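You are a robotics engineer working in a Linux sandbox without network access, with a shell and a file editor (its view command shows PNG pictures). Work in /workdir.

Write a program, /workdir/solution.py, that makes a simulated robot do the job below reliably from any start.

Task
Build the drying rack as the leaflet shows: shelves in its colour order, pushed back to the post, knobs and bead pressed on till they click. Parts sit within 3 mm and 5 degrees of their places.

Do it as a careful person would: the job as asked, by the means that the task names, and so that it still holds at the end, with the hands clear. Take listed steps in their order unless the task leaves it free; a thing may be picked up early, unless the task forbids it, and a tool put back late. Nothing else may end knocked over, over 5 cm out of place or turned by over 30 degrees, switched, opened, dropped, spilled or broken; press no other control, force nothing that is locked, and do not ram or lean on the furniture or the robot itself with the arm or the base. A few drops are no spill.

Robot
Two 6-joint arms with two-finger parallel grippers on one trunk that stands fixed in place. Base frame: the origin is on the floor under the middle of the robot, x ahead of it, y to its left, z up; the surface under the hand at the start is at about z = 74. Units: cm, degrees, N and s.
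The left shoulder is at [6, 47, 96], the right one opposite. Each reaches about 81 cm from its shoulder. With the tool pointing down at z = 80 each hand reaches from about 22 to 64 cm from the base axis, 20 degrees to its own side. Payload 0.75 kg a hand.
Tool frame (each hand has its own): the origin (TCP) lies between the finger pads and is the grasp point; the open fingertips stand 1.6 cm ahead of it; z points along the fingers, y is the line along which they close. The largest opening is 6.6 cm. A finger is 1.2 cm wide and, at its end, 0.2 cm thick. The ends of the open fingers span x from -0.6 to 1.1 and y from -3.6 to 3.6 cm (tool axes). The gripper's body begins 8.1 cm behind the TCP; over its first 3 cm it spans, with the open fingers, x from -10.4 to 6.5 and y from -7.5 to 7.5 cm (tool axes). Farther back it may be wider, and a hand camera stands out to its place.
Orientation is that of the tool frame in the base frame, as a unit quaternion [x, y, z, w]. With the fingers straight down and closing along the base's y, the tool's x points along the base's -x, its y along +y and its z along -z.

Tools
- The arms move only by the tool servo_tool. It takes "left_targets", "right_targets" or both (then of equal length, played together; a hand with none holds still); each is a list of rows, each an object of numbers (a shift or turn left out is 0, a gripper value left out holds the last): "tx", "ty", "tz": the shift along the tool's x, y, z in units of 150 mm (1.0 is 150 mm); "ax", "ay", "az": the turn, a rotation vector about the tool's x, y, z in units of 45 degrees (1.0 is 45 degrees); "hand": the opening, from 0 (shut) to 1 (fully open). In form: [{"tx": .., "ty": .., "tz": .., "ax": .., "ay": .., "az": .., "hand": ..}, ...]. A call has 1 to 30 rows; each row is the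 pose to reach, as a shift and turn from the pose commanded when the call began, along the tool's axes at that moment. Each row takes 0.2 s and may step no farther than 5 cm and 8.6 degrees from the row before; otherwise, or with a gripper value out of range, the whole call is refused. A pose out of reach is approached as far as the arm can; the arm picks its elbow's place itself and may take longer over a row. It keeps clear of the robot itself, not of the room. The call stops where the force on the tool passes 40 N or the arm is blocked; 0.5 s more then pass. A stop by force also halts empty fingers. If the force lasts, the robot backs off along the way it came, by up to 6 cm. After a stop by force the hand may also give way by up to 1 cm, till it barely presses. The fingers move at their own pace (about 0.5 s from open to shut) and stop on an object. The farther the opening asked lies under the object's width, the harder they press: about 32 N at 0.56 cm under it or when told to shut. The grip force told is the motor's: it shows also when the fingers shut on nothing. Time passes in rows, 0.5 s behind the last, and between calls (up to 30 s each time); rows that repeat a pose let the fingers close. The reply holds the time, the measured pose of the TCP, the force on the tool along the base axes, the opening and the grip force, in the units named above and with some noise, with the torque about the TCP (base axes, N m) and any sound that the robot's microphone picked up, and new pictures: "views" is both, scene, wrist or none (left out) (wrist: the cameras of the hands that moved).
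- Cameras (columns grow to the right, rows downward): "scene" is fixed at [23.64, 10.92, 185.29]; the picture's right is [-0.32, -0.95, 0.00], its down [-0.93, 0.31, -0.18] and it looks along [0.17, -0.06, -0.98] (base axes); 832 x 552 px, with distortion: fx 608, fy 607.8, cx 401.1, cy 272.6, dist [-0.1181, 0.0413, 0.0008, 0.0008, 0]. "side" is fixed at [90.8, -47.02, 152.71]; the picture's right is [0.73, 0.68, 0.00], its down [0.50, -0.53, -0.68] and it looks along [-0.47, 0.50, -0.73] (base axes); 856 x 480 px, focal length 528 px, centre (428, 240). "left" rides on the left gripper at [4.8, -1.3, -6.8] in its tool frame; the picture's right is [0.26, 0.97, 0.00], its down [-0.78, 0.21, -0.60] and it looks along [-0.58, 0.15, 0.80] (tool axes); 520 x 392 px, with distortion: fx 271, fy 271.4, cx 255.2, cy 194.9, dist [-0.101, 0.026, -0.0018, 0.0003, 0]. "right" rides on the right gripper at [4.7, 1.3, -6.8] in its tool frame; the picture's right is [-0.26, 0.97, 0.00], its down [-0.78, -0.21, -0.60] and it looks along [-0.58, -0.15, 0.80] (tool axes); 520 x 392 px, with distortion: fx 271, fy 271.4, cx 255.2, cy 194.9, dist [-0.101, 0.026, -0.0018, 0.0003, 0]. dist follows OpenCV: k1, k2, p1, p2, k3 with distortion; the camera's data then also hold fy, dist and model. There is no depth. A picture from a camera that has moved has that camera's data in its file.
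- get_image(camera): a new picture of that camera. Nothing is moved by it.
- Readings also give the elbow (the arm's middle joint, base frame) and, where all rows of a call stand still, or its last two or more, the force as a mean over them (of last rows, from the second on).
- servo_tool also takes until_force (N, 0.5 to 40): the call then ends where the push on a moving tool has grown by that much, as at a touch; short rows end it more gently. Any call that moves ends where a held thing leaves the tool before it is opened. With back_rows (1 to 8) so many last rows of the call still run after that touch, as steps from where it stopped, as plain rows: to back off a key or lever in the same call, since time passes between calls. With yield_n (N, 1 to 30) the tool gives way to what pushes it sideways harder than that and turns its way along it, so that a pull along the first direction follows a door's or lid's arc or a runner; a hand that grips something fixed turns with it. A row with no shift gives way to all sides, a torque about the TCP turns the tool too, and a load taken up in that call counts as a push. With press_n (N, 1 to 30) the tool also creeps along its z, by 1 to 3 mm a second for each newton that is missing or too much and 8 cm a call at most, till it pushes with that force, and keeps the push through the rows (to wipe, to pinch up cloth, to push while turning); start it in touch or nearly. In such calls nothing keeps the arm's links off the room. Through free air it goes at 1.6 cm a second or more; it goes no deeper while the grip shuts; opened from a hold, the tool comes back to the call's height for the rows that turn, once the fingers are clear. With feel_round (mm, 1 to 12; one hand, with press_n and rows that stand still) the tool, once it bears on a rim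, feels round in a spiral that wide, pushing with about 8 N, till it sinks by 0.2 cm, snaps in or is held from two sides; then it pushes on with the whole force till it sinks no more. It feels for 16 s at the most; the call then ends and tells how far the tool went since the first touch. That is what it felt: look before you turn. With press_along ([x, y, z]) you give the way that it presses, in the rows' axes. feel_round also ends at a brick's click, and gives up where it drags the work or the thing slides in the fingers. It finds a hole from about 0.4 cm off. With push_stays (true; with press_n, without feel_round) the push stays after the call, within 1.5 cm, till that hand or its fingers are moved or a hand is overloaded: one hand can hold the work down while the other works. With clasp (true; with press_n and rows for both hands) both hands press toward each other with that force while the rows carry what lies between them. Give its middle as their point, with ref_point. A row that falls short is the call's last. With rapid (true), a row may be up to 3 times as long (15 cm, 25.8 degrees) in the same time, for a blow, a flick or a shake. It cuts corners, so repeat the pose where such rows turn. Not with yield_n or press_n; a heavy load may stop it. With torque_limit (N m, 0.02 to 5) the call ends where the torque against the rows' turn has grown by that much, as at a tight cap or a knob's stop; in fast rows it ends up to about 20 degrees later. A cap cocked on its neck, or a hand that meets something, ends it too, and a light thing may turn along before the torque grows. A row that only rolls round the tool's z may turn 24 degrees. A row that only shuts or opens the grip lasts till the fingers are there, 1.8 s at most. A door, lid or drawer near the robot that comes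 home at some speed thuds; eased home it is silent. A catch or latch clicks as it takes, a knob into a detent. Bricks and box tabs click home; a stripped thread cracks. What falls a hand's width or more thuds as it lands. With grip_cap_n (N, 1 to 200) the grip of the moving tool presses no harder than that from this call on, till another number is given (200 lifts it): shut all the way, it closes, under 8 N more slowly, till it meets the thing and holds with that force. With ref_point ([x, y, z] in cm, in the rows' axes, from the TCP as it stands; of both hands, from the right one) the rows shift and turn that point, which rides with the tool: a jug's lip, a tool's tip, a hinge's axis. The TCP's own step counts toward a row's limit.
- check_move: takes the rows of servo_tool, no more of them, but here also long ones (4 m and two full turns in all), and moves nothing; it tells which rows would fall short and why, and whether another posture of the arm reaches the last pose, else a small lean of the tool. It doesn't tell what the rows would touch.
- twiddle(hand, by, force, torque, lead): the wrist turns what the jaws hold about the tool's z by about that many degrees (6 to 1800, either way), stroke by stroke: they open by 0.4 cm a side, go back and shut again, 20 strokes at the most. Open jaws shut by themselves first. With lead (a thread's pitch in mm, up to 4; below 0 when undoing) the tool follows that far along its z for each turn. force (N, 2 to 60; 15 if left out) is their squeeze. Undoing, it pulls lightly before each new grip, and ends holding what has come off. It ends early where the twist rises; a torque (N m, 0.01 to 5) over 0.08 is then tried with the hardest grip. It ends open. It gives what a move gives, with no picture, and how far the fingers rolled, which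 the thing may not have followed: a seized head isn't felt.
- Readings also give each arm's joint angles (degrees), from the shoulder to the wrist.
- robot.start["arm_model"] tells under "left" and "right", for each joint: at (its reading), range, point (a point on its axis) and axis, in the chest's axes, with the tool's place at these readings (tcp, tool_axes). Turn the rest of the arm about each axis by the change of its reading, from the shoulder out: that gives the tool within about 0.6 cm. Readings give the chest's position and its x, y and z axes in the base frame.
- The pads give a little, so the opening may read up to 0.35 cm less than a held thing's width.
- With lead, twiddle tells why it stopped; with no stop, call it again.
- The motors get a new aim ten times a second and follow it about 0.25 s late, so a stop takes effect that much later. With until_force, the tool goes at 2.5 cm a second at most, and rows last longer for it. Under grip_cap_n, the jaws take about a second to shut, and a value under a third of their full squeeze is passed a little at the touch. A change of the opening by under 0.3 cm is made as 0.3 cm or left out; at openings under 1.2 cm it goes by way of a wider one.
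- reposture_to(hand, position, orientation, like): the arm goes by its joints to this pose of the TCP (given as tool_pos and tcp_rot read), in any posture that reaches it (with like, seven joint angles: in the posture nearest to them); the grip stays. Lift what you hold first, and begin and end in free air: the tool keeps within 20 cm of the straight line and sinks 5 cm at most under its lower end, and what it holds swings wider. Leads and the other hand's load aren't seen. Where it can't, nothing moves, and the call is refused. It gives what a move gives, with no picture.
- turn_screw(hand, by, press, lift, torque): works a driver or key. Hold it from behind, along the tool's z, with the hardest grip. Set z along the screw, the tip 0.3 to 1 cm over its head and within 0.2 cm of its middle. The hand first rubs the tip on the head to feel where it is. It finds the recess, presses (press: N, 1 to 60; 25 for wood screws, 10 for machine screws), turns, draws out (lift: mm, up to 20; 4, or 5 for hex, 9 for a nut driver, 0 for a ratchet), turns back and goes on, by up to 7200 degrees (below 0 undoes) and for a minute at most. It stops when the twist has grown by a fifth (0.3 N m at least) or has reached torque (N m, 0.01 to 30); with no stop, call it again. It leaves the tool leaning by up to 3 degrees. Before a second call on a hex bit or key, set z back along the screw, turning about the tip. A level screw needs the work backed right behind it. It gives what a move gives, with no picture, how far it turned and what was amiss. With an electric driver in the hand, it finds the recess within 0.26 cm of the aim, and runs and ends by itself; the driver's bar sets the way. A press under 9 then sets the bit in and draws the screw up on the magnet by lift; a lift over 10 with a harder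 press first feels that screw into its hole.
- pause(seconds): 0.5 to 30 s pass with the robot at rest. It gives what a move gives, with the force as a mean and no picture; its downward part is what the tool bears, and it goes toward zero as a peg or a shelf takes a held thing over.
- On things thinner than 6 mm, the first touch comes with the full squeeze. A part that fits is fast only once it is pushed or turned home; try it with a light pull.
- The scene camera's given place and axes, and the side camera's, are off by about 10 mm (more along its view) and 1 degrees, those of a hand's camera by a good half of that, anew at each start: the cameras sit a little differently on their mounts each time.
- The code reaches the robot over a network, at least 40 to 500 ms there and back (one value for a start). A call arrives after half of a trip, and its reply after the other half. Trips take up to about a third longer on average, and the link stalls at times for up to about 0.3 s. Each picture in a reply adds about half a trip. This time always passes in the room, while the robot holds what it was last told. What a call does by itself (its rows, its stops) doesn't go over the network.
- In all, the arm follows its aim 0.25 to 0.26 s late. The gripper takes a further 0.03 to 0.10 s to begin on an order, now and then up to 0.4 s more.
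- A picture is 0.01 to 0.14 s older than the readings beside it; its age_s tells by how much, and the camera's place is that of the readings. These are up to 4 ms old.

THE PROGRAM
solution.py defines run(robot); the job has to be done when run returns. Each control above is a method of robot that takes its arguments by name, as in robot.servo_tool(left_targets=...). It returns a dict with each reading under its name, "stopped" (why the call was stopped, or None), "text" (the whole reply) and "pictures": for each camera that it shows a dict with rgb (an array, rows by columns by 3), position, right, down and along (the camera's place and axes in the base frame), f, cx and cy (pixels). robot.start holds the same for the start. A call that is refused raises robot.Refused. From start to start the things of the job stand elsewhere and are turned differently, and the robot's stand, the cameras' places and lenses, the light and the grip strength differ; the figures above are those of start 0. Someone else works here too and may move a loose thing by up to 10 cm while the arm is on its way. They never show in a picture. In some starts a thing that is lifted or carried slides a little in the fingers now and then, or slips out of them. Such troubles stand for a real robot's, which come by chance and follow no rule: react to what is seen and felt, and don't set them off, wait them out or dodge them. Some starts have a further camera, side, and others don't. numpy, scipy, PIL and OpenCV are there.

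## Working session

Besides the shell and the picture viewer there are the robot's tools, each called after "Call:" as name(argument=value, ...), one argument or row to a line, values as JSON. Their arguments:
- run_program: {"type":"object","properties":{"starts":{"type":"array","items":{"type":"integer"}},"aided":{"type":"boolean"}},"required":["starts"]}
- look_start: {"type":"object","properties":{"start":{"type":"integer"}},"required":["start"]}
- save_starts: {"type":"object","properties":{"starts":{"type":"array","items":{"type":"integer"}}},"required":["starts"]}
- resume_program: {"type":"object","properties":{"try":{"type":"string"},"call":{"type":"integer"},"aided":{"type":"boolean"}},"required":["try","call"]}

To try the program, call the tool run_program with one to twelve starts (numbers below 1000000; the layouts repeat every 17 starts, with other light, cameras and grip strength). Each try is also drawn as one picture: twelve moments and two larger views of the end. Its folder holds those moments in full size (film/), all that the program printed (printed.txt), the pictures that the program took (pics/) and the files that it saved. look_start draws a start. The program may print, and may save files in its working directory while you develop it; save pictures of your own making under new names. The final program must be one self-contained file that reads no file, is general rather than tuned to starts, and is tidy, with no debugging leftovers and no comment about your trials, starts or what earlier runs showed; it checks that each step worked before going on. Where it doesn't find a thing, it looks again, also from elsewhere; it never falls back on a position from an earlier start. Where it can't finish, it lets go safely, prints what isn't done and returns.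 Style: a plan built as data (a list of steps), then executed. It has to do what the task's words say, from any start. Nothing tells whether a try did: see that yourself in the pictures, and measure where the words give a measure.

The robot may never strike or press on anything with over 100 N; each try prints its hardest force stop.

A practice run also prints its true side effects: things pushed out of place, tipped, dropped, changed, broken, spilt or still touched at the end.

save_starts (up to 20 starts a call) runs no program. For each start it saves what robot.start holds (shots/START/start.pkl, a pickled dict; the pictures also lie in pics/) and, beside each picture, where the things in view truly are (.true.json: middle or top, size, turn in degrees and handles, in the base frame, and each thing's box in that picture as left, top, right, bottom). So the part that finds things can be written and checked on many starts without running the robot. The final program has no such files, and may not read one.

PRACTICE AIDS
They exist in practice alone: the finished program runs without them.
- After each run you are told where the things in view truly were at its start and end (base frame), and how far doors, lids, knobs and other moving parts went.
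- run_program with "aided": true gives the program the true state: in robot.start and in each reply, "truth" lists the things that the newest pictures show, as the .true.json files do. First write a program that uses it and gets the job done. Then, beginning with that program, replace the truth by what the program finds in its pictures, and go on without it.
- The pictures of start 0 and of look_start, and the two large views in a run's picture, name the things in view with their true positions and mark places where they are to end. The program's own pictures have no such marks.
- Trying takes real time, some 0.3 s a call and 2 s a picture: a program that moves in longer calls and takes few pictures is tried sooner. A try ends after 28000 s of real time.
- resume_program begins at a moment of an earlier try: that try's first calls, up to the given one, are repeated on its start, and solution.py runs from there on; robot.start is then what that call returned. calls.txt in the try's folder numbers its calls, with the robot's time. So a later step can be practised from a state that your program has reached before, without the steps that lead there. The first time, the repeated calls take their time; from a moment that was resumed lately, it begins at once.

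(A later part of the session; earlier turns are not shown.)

```bash
cd /workdir; cat src/m_rack.py | sed -n 1,420p
```

```text
# ---------------------------------------------------------- building the rack

SWAY = 0.6
SAG = 0.08
STROKE = 1.1 * np.array([1, 1, 0.75, 0.55, 0.35, 0.16, 0])
PECK_RADII = (0.1, 0.17, 0.27, 0.12, 0.38)
WIGGLE = np.r_[np.linspace(0.08, 0.26, 14), 0.13, 0]
BASE_FRONT, STEEP = (0, -BASE[1], -0.9), 0.05
LOOSE = {"yoke": spread((0.7, 0.05, 0.5), (0.7, 1.5, 0.7)), "rod": spread((1.2, 0.1, 0.2), (0.7, 3, 0.7)),
         "shelf": spread((0.08, 1.0, 0.15), (3, 0.7, 0.7))}
NUDGED = {"base": spread((0.03, 0.03, 0.005), (0.03, 0.03, 0.15)), "yoke": spread((0.2, 0.02, 0.02), 0.1),
          "rod": spread((0.1, 0.02, 0.02), 0.1), "shelf": spread((0.03, 0.1, 0.03), (0.5, 0.1, 0.3))}


@dataclass
class Gate:
    """An opening that a part's nose has to find, so far short of the seat, and where it is checked on its way on.

    The opening is made of the edges within reach of a point of the parent. A firm rim does not give way.
    """
    short: float
    stops: tuple
    middle: tuple
    reach: tuple
    firm: bool = False


@dataclass
class Seat:
    """Where a part belongs: its pose on its parent, and the way along which its nose goes in.

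    The other hand's camera looks at the sights, along the sight way. If the part ends short,
    it is pushed at its tail. What slides is held up, with its nose down.
    """
    parent: str
    pose: np.ndarray
    way: np.ndarray
    nose: tuple
    tail: tuple
    gates: list
    sights: list
    sight_way: tuple
    standoff: float = 3.0
    slides: bool = False

    def before(self, short):
        """The part's pose on its parent so far short of the seat."""
        T = moved(self.pose, -self.way * short)
        if self.slides and short > 0:
            nose = shift(*self.nose)
            T = moved(T, EZ * min(0.55, short * 0.5)) @ nose @ turn(EX, -min(6.0, short) * DEG) @ inv(nose)
        return T

    def shorts(self):
        first = self.gates[0].short
        return [0, first / 3, first / 1.5, first, first + self.standoff]


def panel_seat(side):
    x = side * SLOT_X
    return Seat("base", shift(x, SLOT_Y, 0), -EZ, (0, 0, -TENON), (0, 0, EAR_TOP),
                [Gate(TENON, (TENON - 0.5, -0.1), (x, SLOT_Y, 0), (0.8, 3.4, 0.1), True)],
                [(x, -3.8, 0), (x, 2.2, 0), (x, -6.3, 3), (x, 4.7, 3), (x, -6.3, 9), (0, -7.6, 0)], (side * 0.7, 0.7, -0.6))


def shelf_seat(level):
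    z = RAILS[level]
    return Seat("base", shift(0, POST_Y - POST[0] - SHELF_HALF, z), EY, (0, SHELF_HALF, 0), (0, TONGUE_END, 0.2),
                [Gate(11.4, (10.2, 7.5, 4, 1, -0.03), (0, -6.3, z + 1), (7, 1.5, 3))],
                [(x, y, z + 1.6) for y in (-6.6, -10) for x in (-5, 5)], (0, 0.6, -0.8), 1.6, True)


def knob_seat(colour):
    peg = PEG_TOP - SHELF_HIGH
    return Seat(colour + " shelf", shift(0, PEG_Y, SHELF_HIGH + KNOB[1]), -EZ, (0, 0, -KNOB[1]), (0, 0, KNOB[1]),
                [Gate(peg, (peg - 0.45,), (0, PEG_Y, 1), (2, 2, 2))],
                [(0, PEG_Y, PEG_TOP + 0.1), (-1.7, PEG_Y, 1), (1.7, PEG_Y, 1), (-4, -SHELF_HALF, 1), (4, -SHELF_HALF, 1)],
                (0, 0.5, -0.4), 2.2)


ROD_HIGH = EAR_HOLE - PANEL_TOP - PLATE
EARS = np.array([(x, y, EAR_TOP) for y in (-1.7, 1.7) for x in (-SLOT_X, SLOT_X)])
SEATS = {
    "left panel": panel_seat(-1),
    "right panel": panel_seat(1),
    "post": Seat("base", shift(0, POST_Y, -POST_DEPTH), -EZ, (0, 0, 0), (0, 0, POST[1]),
                 [Gate(POST_DEPTH, (POST_DEPTH - 0.45, 0.1), (0, POST_Y, 0), (1, 1, 0.1), True)],
                 [(0, POST_Y, 0), (0, POST_Y, 3), (0, POST_Y, 7)], (0, 0.7, -0.7)),
    "yoke": Seat("base", shift(0, SLOT_Y, PANEL_TOP + PLATE), -EZ, (0, 0, -PLATE), (0, 0, PLATE),
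                 [Gate(EAR_TOP - PANEL_TOP, (4.3, 3.2, 0), (0, SLOT_Y, EAR_TOP), (8, 2, 3.5))],
                 [*EARS + [0, SLOT_Y, -1.5], *[(x, -3.4, EAR_TOP + 1.2) for x in (-8, 0, 8)]], (0.3, 1, -0.35)),
    "rod": Seat("yoke", frame((-SLOT_X - PLATE, 0, ROD_HIGH), EX, EZ), EX, (0, 0, ROD_LENGTH), (0, 0, -ROD_HEAD),
                [Gate(ROD_LENGTH, (14.1, 13.0, 8.5, 4.2), (-SLOT_X, 0, ROD_HIGH), (1, 2, 2)),
                 Gate(ROD_LENGTH - 2 * SLOT_X, (1.9, 0.7), (SLOT_X, 0, ROD_HIGH), (1, 2, 2))],
                [*[(x, -0.5, ROD_HIGH) for x in (-8.6, -10, -13, 0, 4)], *EARS - EZ * PANEL_TOP, (-8, -2.6, 0), (8, -2.6, 0)],
                (0.3, 0.9, -0.3), 2.5),
    "bead": Seat("rod", shift(z=ROD_LENGTH - ROD_TIP + BEAD[1]), -EZ, (0, 0, -BEAD[1]), (0, 0, BEAD[1]),
                 [Gate(ROD_TIP, (ROD_TIP - 0.45,), (0, 0, ROD_LENGTH), (0.6, 0.6, 1.6))],
                 [(0, 0, ROD_LENGTH + z) for z in (0.3, 1.5, -3)], (0.1, 0.9, -0.3), 2.5),
}
BETWEEN_HANDS = Boxes.of((-5, 5, -12, 12, EAR_TOP + 2, 45))


class Builder(Seeker):
    """The steps of the leaflet."""

    def __init__(self, robot):
        super().__init__(robot)
        self.seats, self.colours, self.clicked, self.heavy = dict(SEATS), (), set(), set()
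        self.sites, self.engaged, self.misses = None, None, {name: [] for name in KINDS}

    def take_order(self):
        """Give each shelf the seat that the leaflet shows it in."""
        self.colours = self.read_leaflet()
        for level, colour in enumerate(self.colours):
            self.seats[colour + " shelf"], self.seats[colour + " knob"] = shelf_seat(level), knob_seat(colour)

    # The base

    def base_boxes(self, places):
        return KINDS["base"].boxes.at([self.base_at(p) for p in places])

    def base_room(self, places, without=()):
        """How clear the base is of everything else on the table at each (x, y, yaw)."""
        others = [self.boxes(n) for n in self.things() if n not in ("base", *without) and not self.belief.holder(n)]
        return self.base_boxes(places).room(Boxes.join(others))

    def in_the_way(self, *places):
        """The shelves and knobs that lie where the base is to go."""
        boxes = self.base_boxes(places)
        return [name for name in self.things() if name in COLOURED and boxes.room(self.boxes(name)).min() < 0.7]

    @staticmethod
    def base_at(place):
        return flat(place[0], place[1], TABLE + BASE[2], place[2])

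    def in_rack(self, name, short=0.0):
        """The pose that a part is to have on the base."""
        return np.eye(4) if name == "base" else self.in_rack(self.seats[name].parent) @ self.seats[name].before(short)

    def effort(self, place, names, limit):
        """How hard it is to fit some parts to a base at this place, reckoned up to a limit."""
        total, base, order, away = 0.0, self.base_at(place), list(self.seats), self.in_the_way(place)
        for name in names:
            if total >= limit:
                break
            done = ["base"] + order[:order.index(name)]
            rack = [KINDS[other].boxes.at(base @ self.in_rack(other)) for other in done]
            path = [base @ self.in_rack(name, d) for d in self.seats[name].shorts()[::2]]
            putting = taking = self.options(name, path, more=rack, without=done + away)
            if putting and name not in away:
                taking = self.options(name, lifted(self.belief.pose(name)), more=rack, without=done + away)
            ways = [taking[key][0] + putting[key][0] for key in taking if key in putting]
            if taking and name not in SOCKETS:
                ways.append(AWKWARD + sum(min(cost for cost, _ in found.values()) for found in (taking, putting)))
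            total += min(ways, default=AWKWARD * (4 if putting else 8)) * (2 if name == "post" else 1)
        return total

    def push_effort(self, place):
        """How hard it is to push the base back from a place."""
        base = self.base_at(place)
        tools = moved(pokes(base[:3, 1], STEEP)[0], apply(base, BASE_FRONT) - 3.5 * base[:3, 1])[:, None]
        return 0.7 + 0.5 * min(self.rate(self.space(hand, 0, without=["base", *COLOURED], alone=True), tools).min() for hand in SIDE)

    def best_sites(self, heavy):
        """Where the base best stands, with its front toward the robot: while it takes its uprights, and from then on.

        Of the things that may lie in its way, those in heavy cannot be moved.
        """
        light = set(COLOURED) - heavy
        places = np.array([(x, y, FACING + a * DEG) for x in np.arange(42, 55, 1.5) for y in np.arange(-18, 18.1, 1.5)
                           for a in range(-24, 25, 8)])
        places = places[self.base_room(places, light) > 1.0]
        if not len(places):
            raise Trouble("there is no room for the base")
        x, y, yaw = places.T
        costs = ((x - 44) / 5) ** 2 + ((y - 1) / 8) ** 2 + ((yaw - FACING) / (20 * DEG)) ** 2
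        least, best = np.inf, None
        for cost, last in sorted(zip(costs, places), key=lambda item: item[0])[:150]:
            cost += self.effort(last, ["yoke", "rod"] + [colour + " shelf" for colour in self.colours], least - cost)
            for nearer in (0, 4, 7, 10):
                first = last - nearer * heading(last[2] + np.pi / 2)
                if cost < least and self.base_room([first], light)[0] > 1.0:
                    total = cost + 2.5 * len(self.in_the_way(*self.lane(first, last))) + (self.push_effort(first) if nearer else 0)
                    total += self.effort(first, list(SOCKETS)[::-1], least - total)
                    if total < least:
                        least, best = total, (first, last)
        trace("note", "site cost %.1f nearer %.0f %s" % (least, norm(best[0] - best[1]), self.in_the_way(*self.lane(*best))))
        return best

    @staticmethod
    def lane(first, last):
        """Places of the base that cover its way from one site to the other, and the fingers that push it."""
        return [first, last] + ([first + 3 * unit(first - last)] if norm(first - last) else [])

    def clear_sites(self):
        """Choose where the base is to stand, and move what lies there."""
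        for hold in list(self.holds.values()):
            self.put_aside(hold)
        self.sites = self.best_sites(self.heavy)
        self.reserved = self.base_boxes(self.lane(*self.sites)).columns(1.0)
        for name in self.in_the_way(*self.lane(*self.sites)):
            self.heavy.add(name)
            self.locate(name)
            self.move_away(name)

    def base_path(self, site):
        """Poses along which the base can slide and turn to the site."""
        T = self.belief.pose("base")
        start = np.r_[T[:2, 3], site[2] + wrap(yaw_of(T) - site[2])]
        middle = np.mean([self.belief.pose(hand + " board")[1, 3] for hand in SIDE])
        nodes = [start, site] + [np.array([x, middle + dy, yaw]) for x in np.arange(39, 55, 3.0)
                                 for dy in (-1.5, 0, 1.5) for yaw in (start[2], site[2])]
        least = min(0.7, self.base_room([start])[0] - 0.1)

        def length(a, b):
            return norm((a - b) * [1, 1, 9]) + 0.5 + max(0, a[0] + b[0] - 88) * abs(a[2] - b[2])

        def between(a, b):
            count = int(norm((a - b) * [1, 1, 14]) / 1.2) + 1
            return [a + (b - a) * (k + 1) / count for k in range(count)]

        for need in (max(least, 0.7), least, least - 0.5):
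            path = shortest_path([[length(a, b) for a in nodes] for b in nodes],
                                 lambda i, j: self.base_room(between(nodes[i], nodes[j])).min() >= need)
            if path:
                return [self.base_at(p) for i, j in zip(path, path[1:]) for p in between(nodes[i], nodes[j])]
        raise Trouble("there is no room to turn the base")

    def square_base(self, within=0.9):
        """Slide the base, by one of its slots, to its first site."""
        if self.base_room(self.sites).min() < 0:
            self.clear_sites()
        site = self.sites[0]
        trace("note", "site %s" % site)
        for _ in range(7):
            now = self.belief.pose("base")
            cm, angle = gap(now, self.base_at(site))
            if cm < within and angle < 4.4 * DEG * within:
                return
            path, best, within = self.base_path(site), None, 0.9
            for hand in self.free_hands(now[:3, 3]):
                space = self.space(hand, 3.0, without=["base"], alone=True)
                for grip in KINDS["base"].grips:
                    tools = np.array([now] + path) @ grip.tool
                    postures, good = line_postures(hand, np.stack([backed(tools, HOVER), tools], 1).reshape(-1, 4, 4))
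                    good = np.logical_and.accumulate(good & (space.room(postures) > 0))
                    count = good.sum() // 2 - 1
                    if count > 0:
                        worth = 10 * count / len(path) - grip.cost - 0.3 * strain(postures[good]).max()
                        if best is None or worth > best[0]:
                            best = worth, count, Hold("base", hand, grip, np.eye(4), np.eye(4))
            if best is None:
                raise Trouble("no hand can move the base")
            _, count, hold = best
            trace("note", "drag %s %d/%d cost %.2f" % (hold.hand, count, len(path), hold.grip.cost))
            self.drag(hold, path[:count])
        raise Trouble("the base did not come to its site")

    def drag(self, hold, path):
        """Slide the base along a path. It may twist in the fingers, which are set square to it again to let go."""
        hand = hold.hand
        self.make_way(hand, [T @ hold.grip.tool for T in path[::4] + path[-1:]])
        self.take(hold)
        poses = [moved(T @ inv(self.belief.local["base"]), EZ * 0.1) for T in path]
        self.arms.run(hand, self.arms.readings(hand, poses), free=False)
        self.arms.line(hand, poses[-1], free=False)
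        self.belief.loosen("base", self.eyes.in_fingers("base", spread(0.3, 6)))
        self.belief.attach("base", None)
        self.belief.assume(None, "base", path[-1], FLAT)
        self.eyes.look(hand, "base")
        self.arms.line(hand, self.belief.pose("base") @ hold.grip.tool, 0.4, free=False)
        self.let_go(hold)
        self.belief.loosen("base", spread((0.3, 0.3, 0.1), (1, 1, 3)))
        self.belief.assume(None, "base", path[-1], FLAT)
        self.arms.grip(hand, OPEN)
        if not self.eyes.look(hand, "base"):
            raise Missing("base")

    def push_base(self):
        """Push the base back to its last site, where there is room before it for the shelves."""
        for _ in range(4):
            base = self.belief.pose("base")
            way = unit(base[:3, 1] * [1, 1, 0])
            far = way @ (self.base_at(self.sites[1]) - base)[:3, 3]
            if far < 1.0:
                self.reserved = Boxes.of()
                return
            hand, _ = self.touch("base", BASE_FRONT, way, depth=far + 0.2, lean=STEEP)
            self.belief.local["base"] = moved(self.belief.local["base"], way * far)
            self.belief.loosen("base", spread((0.4, 0.4, 0.02), (0.1, 0.1, 2.5)))
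            self.draw_back(hand, way)
            if not self.eyes.look(hand, "base"):
                raise Missing("base")
        raise Trouble("the base did not come to its site")

    # Parts that go into a seat

    def seated(self, name, short=0.0):
        """The part's pose in the room when it is so far short of its seat."""
        seat = self.seats[name]
        return self.belief.pose(seat.parent) @ seat.before(short)

    def way(self, name):
        seat = self.seats[name]
        return self.belief.pose(seat.parent)[:3, :3] @ seat.way

    def focus(self, hold, gate):
        """Have the eyes mind the part's nose, and the mouth that it has to find."""
        name, seat = hold.name, self.seats[hold.name]
        back = inv(self.in_rack(seat.parent))
        rack = {other: back @ self.in_rack(other) for other in self.eyes.members("base")}
        self.eyes.mind("mouth", seat.parent, rack, gate.middle, gate.reach, (0.1, 0.1, 0.05))
        self.eyes.mind("nose", name, {name: np.eye(4)}, apply(inv(hold.put), seat.nose), 3.5, 0.015)

    def nose(self, hold):
        """The part's nose in the tool's frame."""
        return apply(self.belief.pose("nose", hold.hand) @ inv(hold.put), self.seats[hold.name].nose)

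    def tool_for(self, hold, short, aside=(0, 0)):
        """The tool's pose when the part is so far short of its seat, with its nose a little beside its way.

        A part that already runs through one opening is swung about it.
        """
        seat, way = self.seats[hold.name], self.way(hold.name)
        T, step = self.belief.pose("mouth") @ seat.before(short), self.across(hold.name) @ aside
        depth = seat.gates[0].short - short
        if len(seat.gates) > 1 and depth > 4:
            pivot = apply(T, seat.nose) - way * depth
            T = pose(pivot, rot(np.cross(way, step) / depth)) @ pose(-pivot) @ T
        else:
            T = moved(T, step)
        return T @ hold.put @ inv(self.belief.pose("nose", hold.hand))

    def across(self, name):
        """Two directions across a part's way in; the second is upward if the way is level."""
        return frame((0, 0, 0), self.way(name), (0.1, 0.1, 1))[:3, :2]

    def is_level(self, name):
        return abs(self.way(name)[2]) < 0.5

    def sway(self, name):
        """How far the rack's top has given way to a part, beyond the play of its joints."""
        parent = self.seats[name].parent
        given = self.belief.pose(parent) - self.belief.pose("base") @ self.in_rack(parent)
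        return max(0.0, self.way(name) @ given[:3, 3] - SWAY)

    def short(self, hold):
        """How far the part's nose is short of its seat."""
        return float(self.way(hold.name) @ self.arms.miss(hold.hand, self.tool_for(hold, 0), self.nose(hold)))

    def fetch(self, name, hands=tuple(SIDE), more=()):
        """Take a part such that it can go into its seat; where one hold will not do, set it down in between."""
        def path():
            return [self.seated(name, d) for d in self.seats[name].shorts()]

        for hold in list(self.holds.values()):
            if hold.name == name and self.suit(hold, path(), more):
                return hold
            self.put_aside(hold)
        self.locate(name)
        for _ in range(6):
            hold, spot = self.choose(name, path(), hands, more)
            stuck = self.placed(name)
            self.take(hold)
            (self.draw_out if stuck else self.lift)(hold)
            if spot is None:
                return hold
            self.set_down(hold, spot)
        raise Trouble("the %s cannot be taken as it has to be" % name)

    def draw_out(self, hold):
        """Draw a held part out of its seat along its own line, as it is."""
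        name, seat, T = hold.name, self.seats[hold.name], self.belief.pose(hold.name)
        axis = T[:3, :3] @ (seat.way @ seat.pose[:3, :3])
        out = seat.shorts()[-1] - self.way(name) @ (self.seated(name) - T)[:3, 3]
        goal = moved(self.arms.tool(hold.hand), -axis * np.sign(axis @ self.way(name)) * max(out, 0))
        self.arms.line(hold.hand, goal, 0.7, free=False)

    def bring(self, hold):
        """Carry the part before its seat, and tell which cameras look on."""
        name, hand, seat = hold.name, hold.hand, self.seats[hold.name]
        self.focus(hold, seat.gates[0])
        poses, cameras = [self.tool_for(hold, d) for d in seat.shorts()], [hand]
        parent, opening = self.belief.pose(seat.parent), self.arms.opening[hand]
        sweep = self.sweep(hand, poses + [backed(poses[0], HOVER), moved(poses[-1], EZ * 5)], opening + SPARE)
        loads = KINDS[name].boxes.at([T @ self.belief.local[name] for T in poses])
        way = self.belief.pose("base")[:3, :3] @ seat.sight_way
        if self.watch(OTHER[hand], apply(parent, seat.sights), 19, way, [sweep, loads],
                      [self.sweep(hand, poses[3:4], opening)], self.misses[name][-2:]):
            cameras.append(OTHER[hand])
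        else:
            self.make_way(hand, poses)
        if seat.slides:
            above = moved(poses[-1], EZ * max(0.0, PLATFORM + 3 - self.seated(name)[2, 3]))
            self.travel(hand, moved(above, -self.way(name) * 1.5))
            self.sight(hold, [hand], "base")
            self.arms.line(hand, moved(self.tool_for(hold, seat.shorts()[-1]), EZ * 1.5), 1.5)
        else:
            self.travel(hand, poses[-1])
        self.engaged = hold
        self.sight(hold, cameras, "base", details=["mouth"])
        return cameras

    def marks(self, name, *more):
        """The things that show where a part's seat is; they may have been nudged."""
        marks = list(dict.fromkeys([*more, self.seats[name].parent]))
        for mark in marks:
            self.belief.loosen(mark, NUDGED[mark.split()[-1]])
        return marks

    def sight(self, hold, cameras, *more, details=()):
        """See how the part lies to its seat."""
        name = hold.name
        marks = self.marks(name, *more)
        details = [*details, *["nose"] * bool(KINDS[name].shape.radius > 7 and name != "yoke" and "shelf" not in name)]
        self.belief.loosen(name, self.eyes.in_fingers(name, spread((0.015, 0.005, 0.015), (0.1, 0.3, 0.1))))
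        looks = [self.eyes.verdicts(camera, *marks, name, *details) for camera in cameras]
        trace("nose", self, hold)
        if not any(look[name] for look in looks):
```

```bash
cd /workdir; cat src/m_rack.py | sed -n 420,730p; cat src/n_job.py
```

```text
        if not any(look[name] for look in looks):
            raise Trouble("the %s cannot be seen in the fingers" % name)
        gone = [mark for mark in marks if {look[mark] for look in looks} - {None} == {False}]
        if more and marks[-1] in gone:
            raise Missing(gone[0])

    def along(self, hold, shorts, aside=(0, 0), free=False):
        """Take the part through points of its way in."""
        poses, way = [self.tool_for(hold, d, aside) for d in shorts], self.way(hold.name)
        point = self.nose(hold) if self.is_level(hold.name) else None
        path = self.arms.readings(hold.hand, poses, point, None if self.seats[hold.name].slides else way)
        self.arms.run(hold.hand, path, free=free)

    def wiggle(self, hold, gate, aside, turned):
        """Move the nose about where it is held up, pressing lightly, and on a firm rim harder toward the end."""
        name, hand = hold.name, hold.hand
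        way, nose, middle = self.way(name), self.nose(hold), self.tool_for(hold, self.short(hold), aside)
        radii = np.insert(WIGGLE, -2, [0.24] * 10 * gate.firm)
        circles = np.array([radius * heading(0.95 * k + turned)[:2] for k, radius in enumerate(radii)])
        path = self.arms.readings(hand, moved(middle, circles @ self.across(name).T), nose, way)
        newtons = np.maximum(1.6, np.linspace(-2, 4.5, len(path)) * gate.firm)
        self.arms.run(hand, path + np.outer(newtons, self.arms.strained(hand, path[0], nose, way)), free=False)
        self.belief.loosen(name, self.eyes.in_fingers(name, spread((0.03, 0.005, 0.03), (0.1, 0.8, 0.1))))

    def aim(self, hold, gate, aside, cameras):
        """Draw the nose back and bring it to the brink of an opening, until it is seen to stand before it."""
        brink = gate.short + (0.6 if self.is_level(hold.name) else 1.0)
        for _ in range(3):
            self.along(hold, np.r_[np.arange(self.short(hold), brink + STROKE[0], 0.7)[1:], brink + STROKE], aside, free=True)
            self.sight(hold, cameras)
            miss = self.arms.miss(hold.hand, self.tool_for(hold, self.short(hold), aside), self.nose(hold))
            if norm(miss) < 0.25 and self.short(hold) > gate.short + 0.1:
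                break

    def advance(self, hold, gate, short, aside, cameras):
        """Take the part on along its way in; False if something holds it up."""
        for attempt, over in enumerate((0, 0.15, 0.4, 0.7)):
            before = self.short(hold)
            inside = before < gate.short - 0.35
            self.along(hold, np.linspace(before, short - over * inside, 6 if before - short < 1.5 else 9)[1:], aside)
            trace("nose", self, hold)
            if self.short(hold) < short + 0.25 or self.is_level(hold.name):
                self.sight(hold, cameras)
            if self.short(hold) < short + 0.25:
                return True
            if attempt or abs(self.short(hold) - gate.short) < 0.2 or self.sway(hold.name) > 0.4:
                self.wiggle(hold, gate, aside, 2.4 * attempt)
                trace("note", "wiggled")
                self.sight(hold, cameras)
                if self.short(hold) < short + 0.25:
                    return True
                if self.short(hold) > gate.short - (0.35 if attempt else 0.1) or self.sway(hold.name) > 0.6:
                    return False
        return self.short(hold) < short + 0.6

    def feel_rim(self, hold, gate, camera):
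        """A nose that is held up by a rim tells how high the rim is, which a camera cannot tell from how far it is."""
        belief, seat = self.belief, self.seats[hold.name]
        error = self.short(hold) - gate.short
        if 0.12 < error < 0.45:
            sight = unit(belief.pose(camera + " camera", seat.parent)[:3, 3] - gate.middle)
            belief.loosen("mouth", np.pad(np.outer(sight, sight) + 0.3 * np.outer(seat.way, seat.way), (0, 3)) * error ** 2)
            row = seat.way @ lever(belief.pose(hold.hand, "mouth")[:3, :3] @ self.nose(hold)
                                   + (belief.pose(hold.hand, "mouth") - belief.pose("nose", "mouth"))[:3, 3])[:3]
            belief.learn("mouth", "nose", np.outer(row, row) / 0.06 ** 2, row * error / 0.06 ** 2)
            trace("note", "rim %.2f -> %.2f" % (error, self.short(hold) - gate.short))

    def insert(self, hold, cameras):
        """Take the part in by sight; where its nose meets a rim, it is drawn back and tried a little aside."""
        for number, gate in enumerate(self.seats[hold.name].gates):
            if number:
                self.focus(hold, gate)
                self.sight(hold, cameras, details=["mouth"])
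            misses = self.misses[hold.name]
            for aside in pecks(PECK_RADII[len(misses) % len(PECK_RADII)]) + (0, SAG * self.is_level(hold.name)):
                trace("note", "peck %s %.1f %s mouth %s" % (hold.name, gate.short, aside, self.belief.local["mouth"][:3, 3]))
                self.aim(hold, gate, aside, cameras)
                if (all(self.advance(hold, gate, short, aside, cameras) for short in gate.stops)
                        or self.short(hold) < min(gate.stops[-1] + 0.55, gate.short - 0.6)):
                    break
                if gate.firm:
                    self.feel_rim(hold, gate, cameras[-1])
                    if self.space(hold.hand, hold.grip.width, alone=True).room([self.arms.posture(hold.hand)])[0] < -0.2:
                        raise Trouble("the %s has turned in the fingers" % hold.name)
            else:
                misses.append(self.belief.pose(cameras[-1] + " camera")[:3, 3])
                raise Trouble("the %s does not go in" % hold.name)
        if self.sway(hold.name) > 0.2:
            self.along(hold, self.short(hold) + np.linspace(0, min(self.sway(hold.name) + 0.2, 1.0), 6)[1:])
            self.sight(hold, cameras)

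    def leave(self, hold, cameras, pressed=False):
        """Let go of a part in its seat, and see how it sits. Under a pressed part the seat has given way, and comes back."""
        name, seat, belief, self.engaged = hold.name, self.seats[hold.name], self.belief, None
        belief.local[name] = belief.pose(seat.parent, hold.hand) @ seat.before(0.15) if pressed else belief.local[name] @ inv(hold.put)
        self.eyes.slack[name] = LOOSE.get(name.split()[-1], spread(0.05 + 0.7 * np.abs(seat.way), 1.5))
        self.let_go(hold, seat.parent)
        belief.loosen(name, spread(0.15, 0.5))
        belief.assume(seat.parent, name, seat.pose, self.eyes.slack[name] + spread(5 * np.abs(seat.way), 0))
        self.inspect(name, cameras)

    def inspect(self, name, cameras, enough=all):
        """See how a part sits in its seat. Of a small one it is the click that tells."""
        seat = self.seats[name]
        marks = self.marks(name)
        self.belief.loosen(name, spread(0.03 + 0.3 * np.abs(seat.way), 0.5))
        seen = [name in self.eyes.look(camera, *marks, name) for camera in cameras]
        trace("seat", name, offset(seat.pose, self.belief.local[name]))
        if not enough(seen) and not is_small(name):
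            raise Missing(name)

    def guesses(self, camera, view, name):
        """A part that was left in its seat may also be anywhere along its way in."""
        found = super().guesses(camera, view, name)
        if self.placed(name) and not is_small(name):
            way, droop = self.way(name), np.cross(EZ, self.way(name)) * 6 * DEG
            for short in np.arange(0, self.seats[name].gates[0].short, 1.0):
                found += [(0.5, nudge(self.seated(name), np.r_[-way * short, droop * k]))
                          for k in ((-1, 0, 1) if self.is_level(name) else (0,))]
        return found

    def find(self, name):
        """Look for a thing; a part that is still on its way in stays with its parent."""
        placed = self.placed(name)
        super().find(name)
        if placed:
            seat, d = self.seats[name], offset(self.seated(name), self.belief.pose(name))
            if norm(np.cross(self.way(name), d[:3])) < 2 and norm(d[3:]) < 15 * DEG:
                self.belief.attach(name, seat.parent)
                if not self.stuck(name):
                    self.belief.assume(seat.parent, name, seat.pose, spread(0.1 + 50 * np.abs(seat.way), 1.5))

    def lack(self, name):
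        """How far a part that has been let go is short of its seat."""
        seat = self.seats[name]
        return float(seat.way @ (seat.pose - self.belief.local[name])[:3, 3])

    def push_home(self, name, left=0.0):
        """Push a part on with the fingertips until it is no more than a little short of its seat."""
        seat = self.seats[name]
        for extra in (0, 0.2, 0.5, 0.9):
            if self.lack(name) < 0.15 + left:
                return
            for hold in list(self.holds.values()):
                self.put_aside(hold)
            depth = self.lack(name) - left
            hand, _ = self.touch(name, seat.tail, self.way(name), depth=depth + extra)
            self.draw_back(hand, self.way(name))
            self.belief.local[name] = moved(self.belief.local[name], seat.way * depth)
            self.inspect(name, [hand])
        if self.lack(name) > 0.28:
            raise Trouble("the %s does not go home" % name)

    def placed(self, name):
        return name in self.seats and self.belief.parent.get(name) == self.seats[name].parent

    def stuck(self, name):
        """Whether a part that has been let go is too far out to be pushed home."""
        gates = self.seats[name].gates
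        return self.lack(name) > (gates[0].short - 0.4 if len(gates) == 1 else gates[-1].short - 1.2)

    def fit(self, name):
        """Take a part and put it into its seat."""
        if not any(map(self.placed, self.seats)):
            self.square_base(2.5)
        if not self.placed(name) or self.stuck(name):
            hold = self.fetch(name)
            cameras = self.bring(hold)
            self.insert(hold, cameras)
            self.leave(hold, cameras)
        self.push_home(name, 0.1)

    # Parts that click on

    def press(self, name, points, most, course=None):
        """Press a part on harder and harder until there is a click.

        Of the points that ride with the tools, the first presses and goes along the course; a second one holds against it.
        """
        arms, way, first = self.arms, self.way(name), next(iter(points))
        course = way if course is None else course
        goals = {hand: arms.tool(hand) for hand in points}
        trims = {hand: np.zeros(6) for hand in points}
        aims = {hand: self.belief.joints[hand] for hand in points}
        start, clicks, sunk = goals[first], arms.clicks, 0.0
        for newtons in np.arange(2, most + 1, 2):
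            paths = {}
            goals[first] = moved(start, course * sunk / (course @ way))
            for hand, point in points.items():
                trims[hand] += 0.6 * offset(arms.tool(hand), goals[hand])
                aim = arms.readings(hand, [nudge(goals[hand], trims[hand])], point)[0]
                aim = aim + arms.strained(hand, aim, point, way * newtons * (1 if hand == first else -1))
                paths[hand], aims[hand] = list(np.linspace(aims[hand], aim, 4)[1:]), aim
            reply = arms.play(paths, free=False)
            sunk = -way @ arms.miss(first, start, points[first])
            trace("press", self, sunk, newtons, goals)
            if arms.clicks > clicks or sunk > (2.6 if len(points) == 1 else 1.4) or any(
                    norm(reply[hand + "_contact_force"]) > 35 for hand in points):
                break
        arms.play({hand: list(np.linspace(aims[hand], self.belief.joints[hand], 7)[1:]) for hand in points}, free=False)

    def clicks_home(self, name, action):
        """Do something to a part that is not yet fast, and note whether it has clicked."""
        clicks = self.arms.clicks
        try:
            if name not in self.clicked:
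                action()
        finally:
            if self.arms.clicks > clicks:
                self.clicked.add(name)

    def fit_bead(self):
        """Press the bead onto the rod, whose head the left hand holds against it."""
        apart, way = [BETWEEN_HANDS.at(self.belief.pose("base"))], self.way("bead")

        def put_on():
            hold = None if self.placed("bead") else self.fetch("bead", ["right"], apart)
            if hold:
                self.aim(hold, self.seats["bead"].gates[0], (0, 0), self.bring(hold))
            depth = self.lack("rod") - 0.15
            points = dict([self.touch("rod", self.seats["rod"].tail, -way, ["left"], apart, depth)])
            self.belief.local["rod"] = moved(self.belief.local["rod"], self.seats["rod"].way * max(depth, 0))
            clicks = self.arms.clicks
            if hold:
                self.insert(hold, ["right"])
                self.press("bead", {"right": self.nose(hold), **points}, 4)
                self.leave(hold, ["right"])
            if self.arms.clicks == clicks:
                self.press("bead", dict([self.touch("bead", self.seats["bead"].tail, way, ["right"], apart), *points.items()]), 30)
                self.draw_back("right", way)
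            self.draw_back("left", -way)
            self.inspect("rod", ["left"])

        self.fit("rod")
        self.clicks_home("bead", put_on)
        if "bead" not in self.clicked:
            raise Trouble("the bead has not clicked")
        self.push_home("rod")

    def fit_shelf(self, level):
        self.fit(self.colours[level] + " shelf")

    def fit_knob(self, level):
        """Press a knob onto its shelf, which tips forward under it and is pushed back to the post afterwards."""
        name, shelf = self.colours[level] + " knob", self.colours[level] + " shelf"

        def put_on():
            hold = self.fetch(name)
            cameras = self.bring(hold)
            self.insert(hold, cameras)
            self.press(name, {hold.hand: self.nose(hold)}, 14)
            self.leave(hold, cameras, True)
            self.inspect(shelf, cameras)

        def press_top():
            way = self.way(name)
            hand, tip = self.touch(name, self.seats[name].tail, way)
            self.press(name, {hand: tip}, 30, way - 0.45 * self.way(shelf))
            self.draw_back(hand, way)
            self.inspect(shelf, [hand])

        self.fit(shelf)
        if not self.placed(name):
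            self.clicks_home(name, put_on)
        self.clicks_home(name, press_top)
        self.push_home(shelf)
        if name not in self.clicked:
            raise Trouble("the %s has not clicked" % name)

    # The finished rack

    def pull_back(self, name):
        """Draw a shelf that has gone too far and tips the post back to its seat, where the fingers can get at it."""
        for _ in range(3):
            options = self.options(name, [self.belief.pose(name)]) if self.lack(name) < -0.19 else None
            if not options:
                return
            hand, number = min(options, key=lambda key: options[key][0])
            hold = Hold(name, hand, KINDS[name].grips[number], np.eye(4), np.eye(4))
            self.pinch(hold)
            step = self.way(name) * self.lack(name)
            self.arms.line(hand, moved(self.arms.tool(hand), step), 0.1, free=False, point=FINGERTIP)
            self.belief.local[name] = moved(self.belief.local[name], self.seats[name].way * self.lack(name))
            self.withdraw(hold)
            self.arms.grip(hand, OPEN)
            self.inspect(name, [hand])

    def check(self):
        """Look the rack over, and set right what has shifted."""
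        sliding = ["rod"] + [colour + " shelf" for colour in self.colours]
        base, cameras = self.belief.pose("base"), []
        for hand, side in SIDE.items():
            sights = [(-side * x, y, z) for x, y, z in ((1.7, -11, 2), (1.7, -11, 12), (7.5, -1, 18), (5, -6, 6))]
            if self.watch(hand, apply(base, sights), 22, base[:3, :3] @ (side, 0.7, -0.5)):
                self.eyes.look(hand, *self.marks("rod", "base"))
                cameras.append(hand)
        if not cameras:
            raise Trouble("no camera can see the rack")
        for name in sliding:
            self.inspect(name, cameras, any)
        for name in sliding:
            if name != "rod":
                self.pull_back(name)
            self.push_home(name)
# ------------------------------------------------------------------- the job

ATTEMPTS = 10


class Worker(Builder):
    """Carries out steps, and after a trouble gets to where the step can be tried again."""

    def perform(self, step):
        """Try a step until it is done; the last trouble is returned if it cannot be."""
        trouble, self.latest = None, None
        for attempt in range(ATTEMPTS):
            try:
                if trouble:
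                    self.recover(trouble, attempt)
                step.action(self, *step.arguments)
                return None
            except Trouble as new:
                trouble = new
                print("%s: %s" % (step.text, trouble))
                trace("trouble", trouble)
        return trouble

    def recover(self, trouble, attempt):
        """Free the hands, and find again what has fallen or been moved. Every third time, start with a new hold."""
        if isinstance(trouble, Missing):
            self.lost.add(trouble.name)
        elif self.latest and attempt > 1:
            self.failed.append(self.latest)
        if attempt > 2:
            self.clutter = Boxes.of()
        for hand in self.free_hands(np.zeros(3)):
            self.venture(self.retreat, hand)
        for hold in list(self.holds.values()):
            self.rescue(hold, hold.name not in SOCKETS and (attempt % 3 == 0 or bool(self.lost - {"base"})))
        if self.lost:
            self.lost.update(self.review())
        for name in sorted(self.lost, key=lambda name: (name not in BOARDS, name != "base")):
            self.find(name)
            self.lost.remove(name)

    def retreat(self, hand):
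        """Draw an empty hand back from whatever it is close to."""
        if self.space(hand, self.arms.opening[hand]).room([self.arms.posture(hand)])[0] < 1.0:
            self.arms.grip(hand, self.arms.opening[hand] + 0.6)
            self.arms.line(hand, backed(self.arms.tool(hand), HOVER * 0.75), 1.0, free=False)
        self.arms.grip(hand, OPEN)

    def rescue(self, hold, put_down):
        """See what has become of a held thing, draw it out of its seat, and put it down if that is wanted."""
        name, hand, belief = hold.name, hold.hand, self.belief
        if name in self.clicked:
            return self.leave(hold, [hand], True)
        gone = self.arms.grip(hand, 0) < min(0.5, hold.grip.width - 0.4)
        if gone or name == "base":
            inside = self.engaged and self.short(hold) < self.seats[name].gates[0].short
            self.engaged = None
            self.let_go(hold, self.seats[name].parent if inside else None)
            self.arms.grip(hand, OPEN)
            self.lost.add(name)
            return
        if self.engaged:
            self.engaged = None
            self.draw_out(hold)
        belief.loosen(name, self.eyes.in_fingers(name, SLIPPED * 2))
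        if not self.eyes.look(hand, name) or put_down:
            self.put_aside(hold)

    @staticmethod
    def venture(action, *arguments):
        """Do something that can be done without."""
        try:
            action(*arguments)
        except Trouble as trouble:
            print("while getting clear: %s" % trouble)

    def give_up(self):
        """Let go safely, and take the hands away."""
        for hold in list(self.holds.values()):
            self.venture(self.rescue, hold, True)
        for hand in self.free_hands(np.zeros(3)):
            self.venture(self.retreat, hand)
            self.venture(self.rest, hand, ASIDE)


@dataclass
class Step:
    text: str
    action: object
    arguments: tuple = ()


PLAN = [
    Step("look over the table", Worker.survey),
    Step("read the leaflet", Worker.take_order),
    Step("set the base straight", Worker.square_base),
    *[Step("fit the " + name, Worker.fit, (name,)) for name in ("left panel", "right panel", "post")],
    Step("make room for the shelves", Worker.push_base),
    *[Step("fit the " + name, Worker.fit, (name,)) for name in ("yoke", "rod")],
    Step("press the bead on", Worker.fit_bead),
    *[step for level in range(len(RAILS)) for step in (Step("slide shelf %d in" % (level + 1), Worker.fit_shelf, (level,)),
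                                                       Step("press knob %d on" % (level + 1), Worker.fit_knob, (level,)))],
    Step("check the rack", Worker.check),
    Step("take the hands away", Worker.stand_aside),
]


def run(robot):
    worker = Worker(robot)
    for number, step in enumerate(PLAN):
        if worker.perform(step):
            worker.give_up()
            print("Not done: " + "; ".join(left.text for left in PLAN[number:]))
            return
    print("The rack is built.")
```

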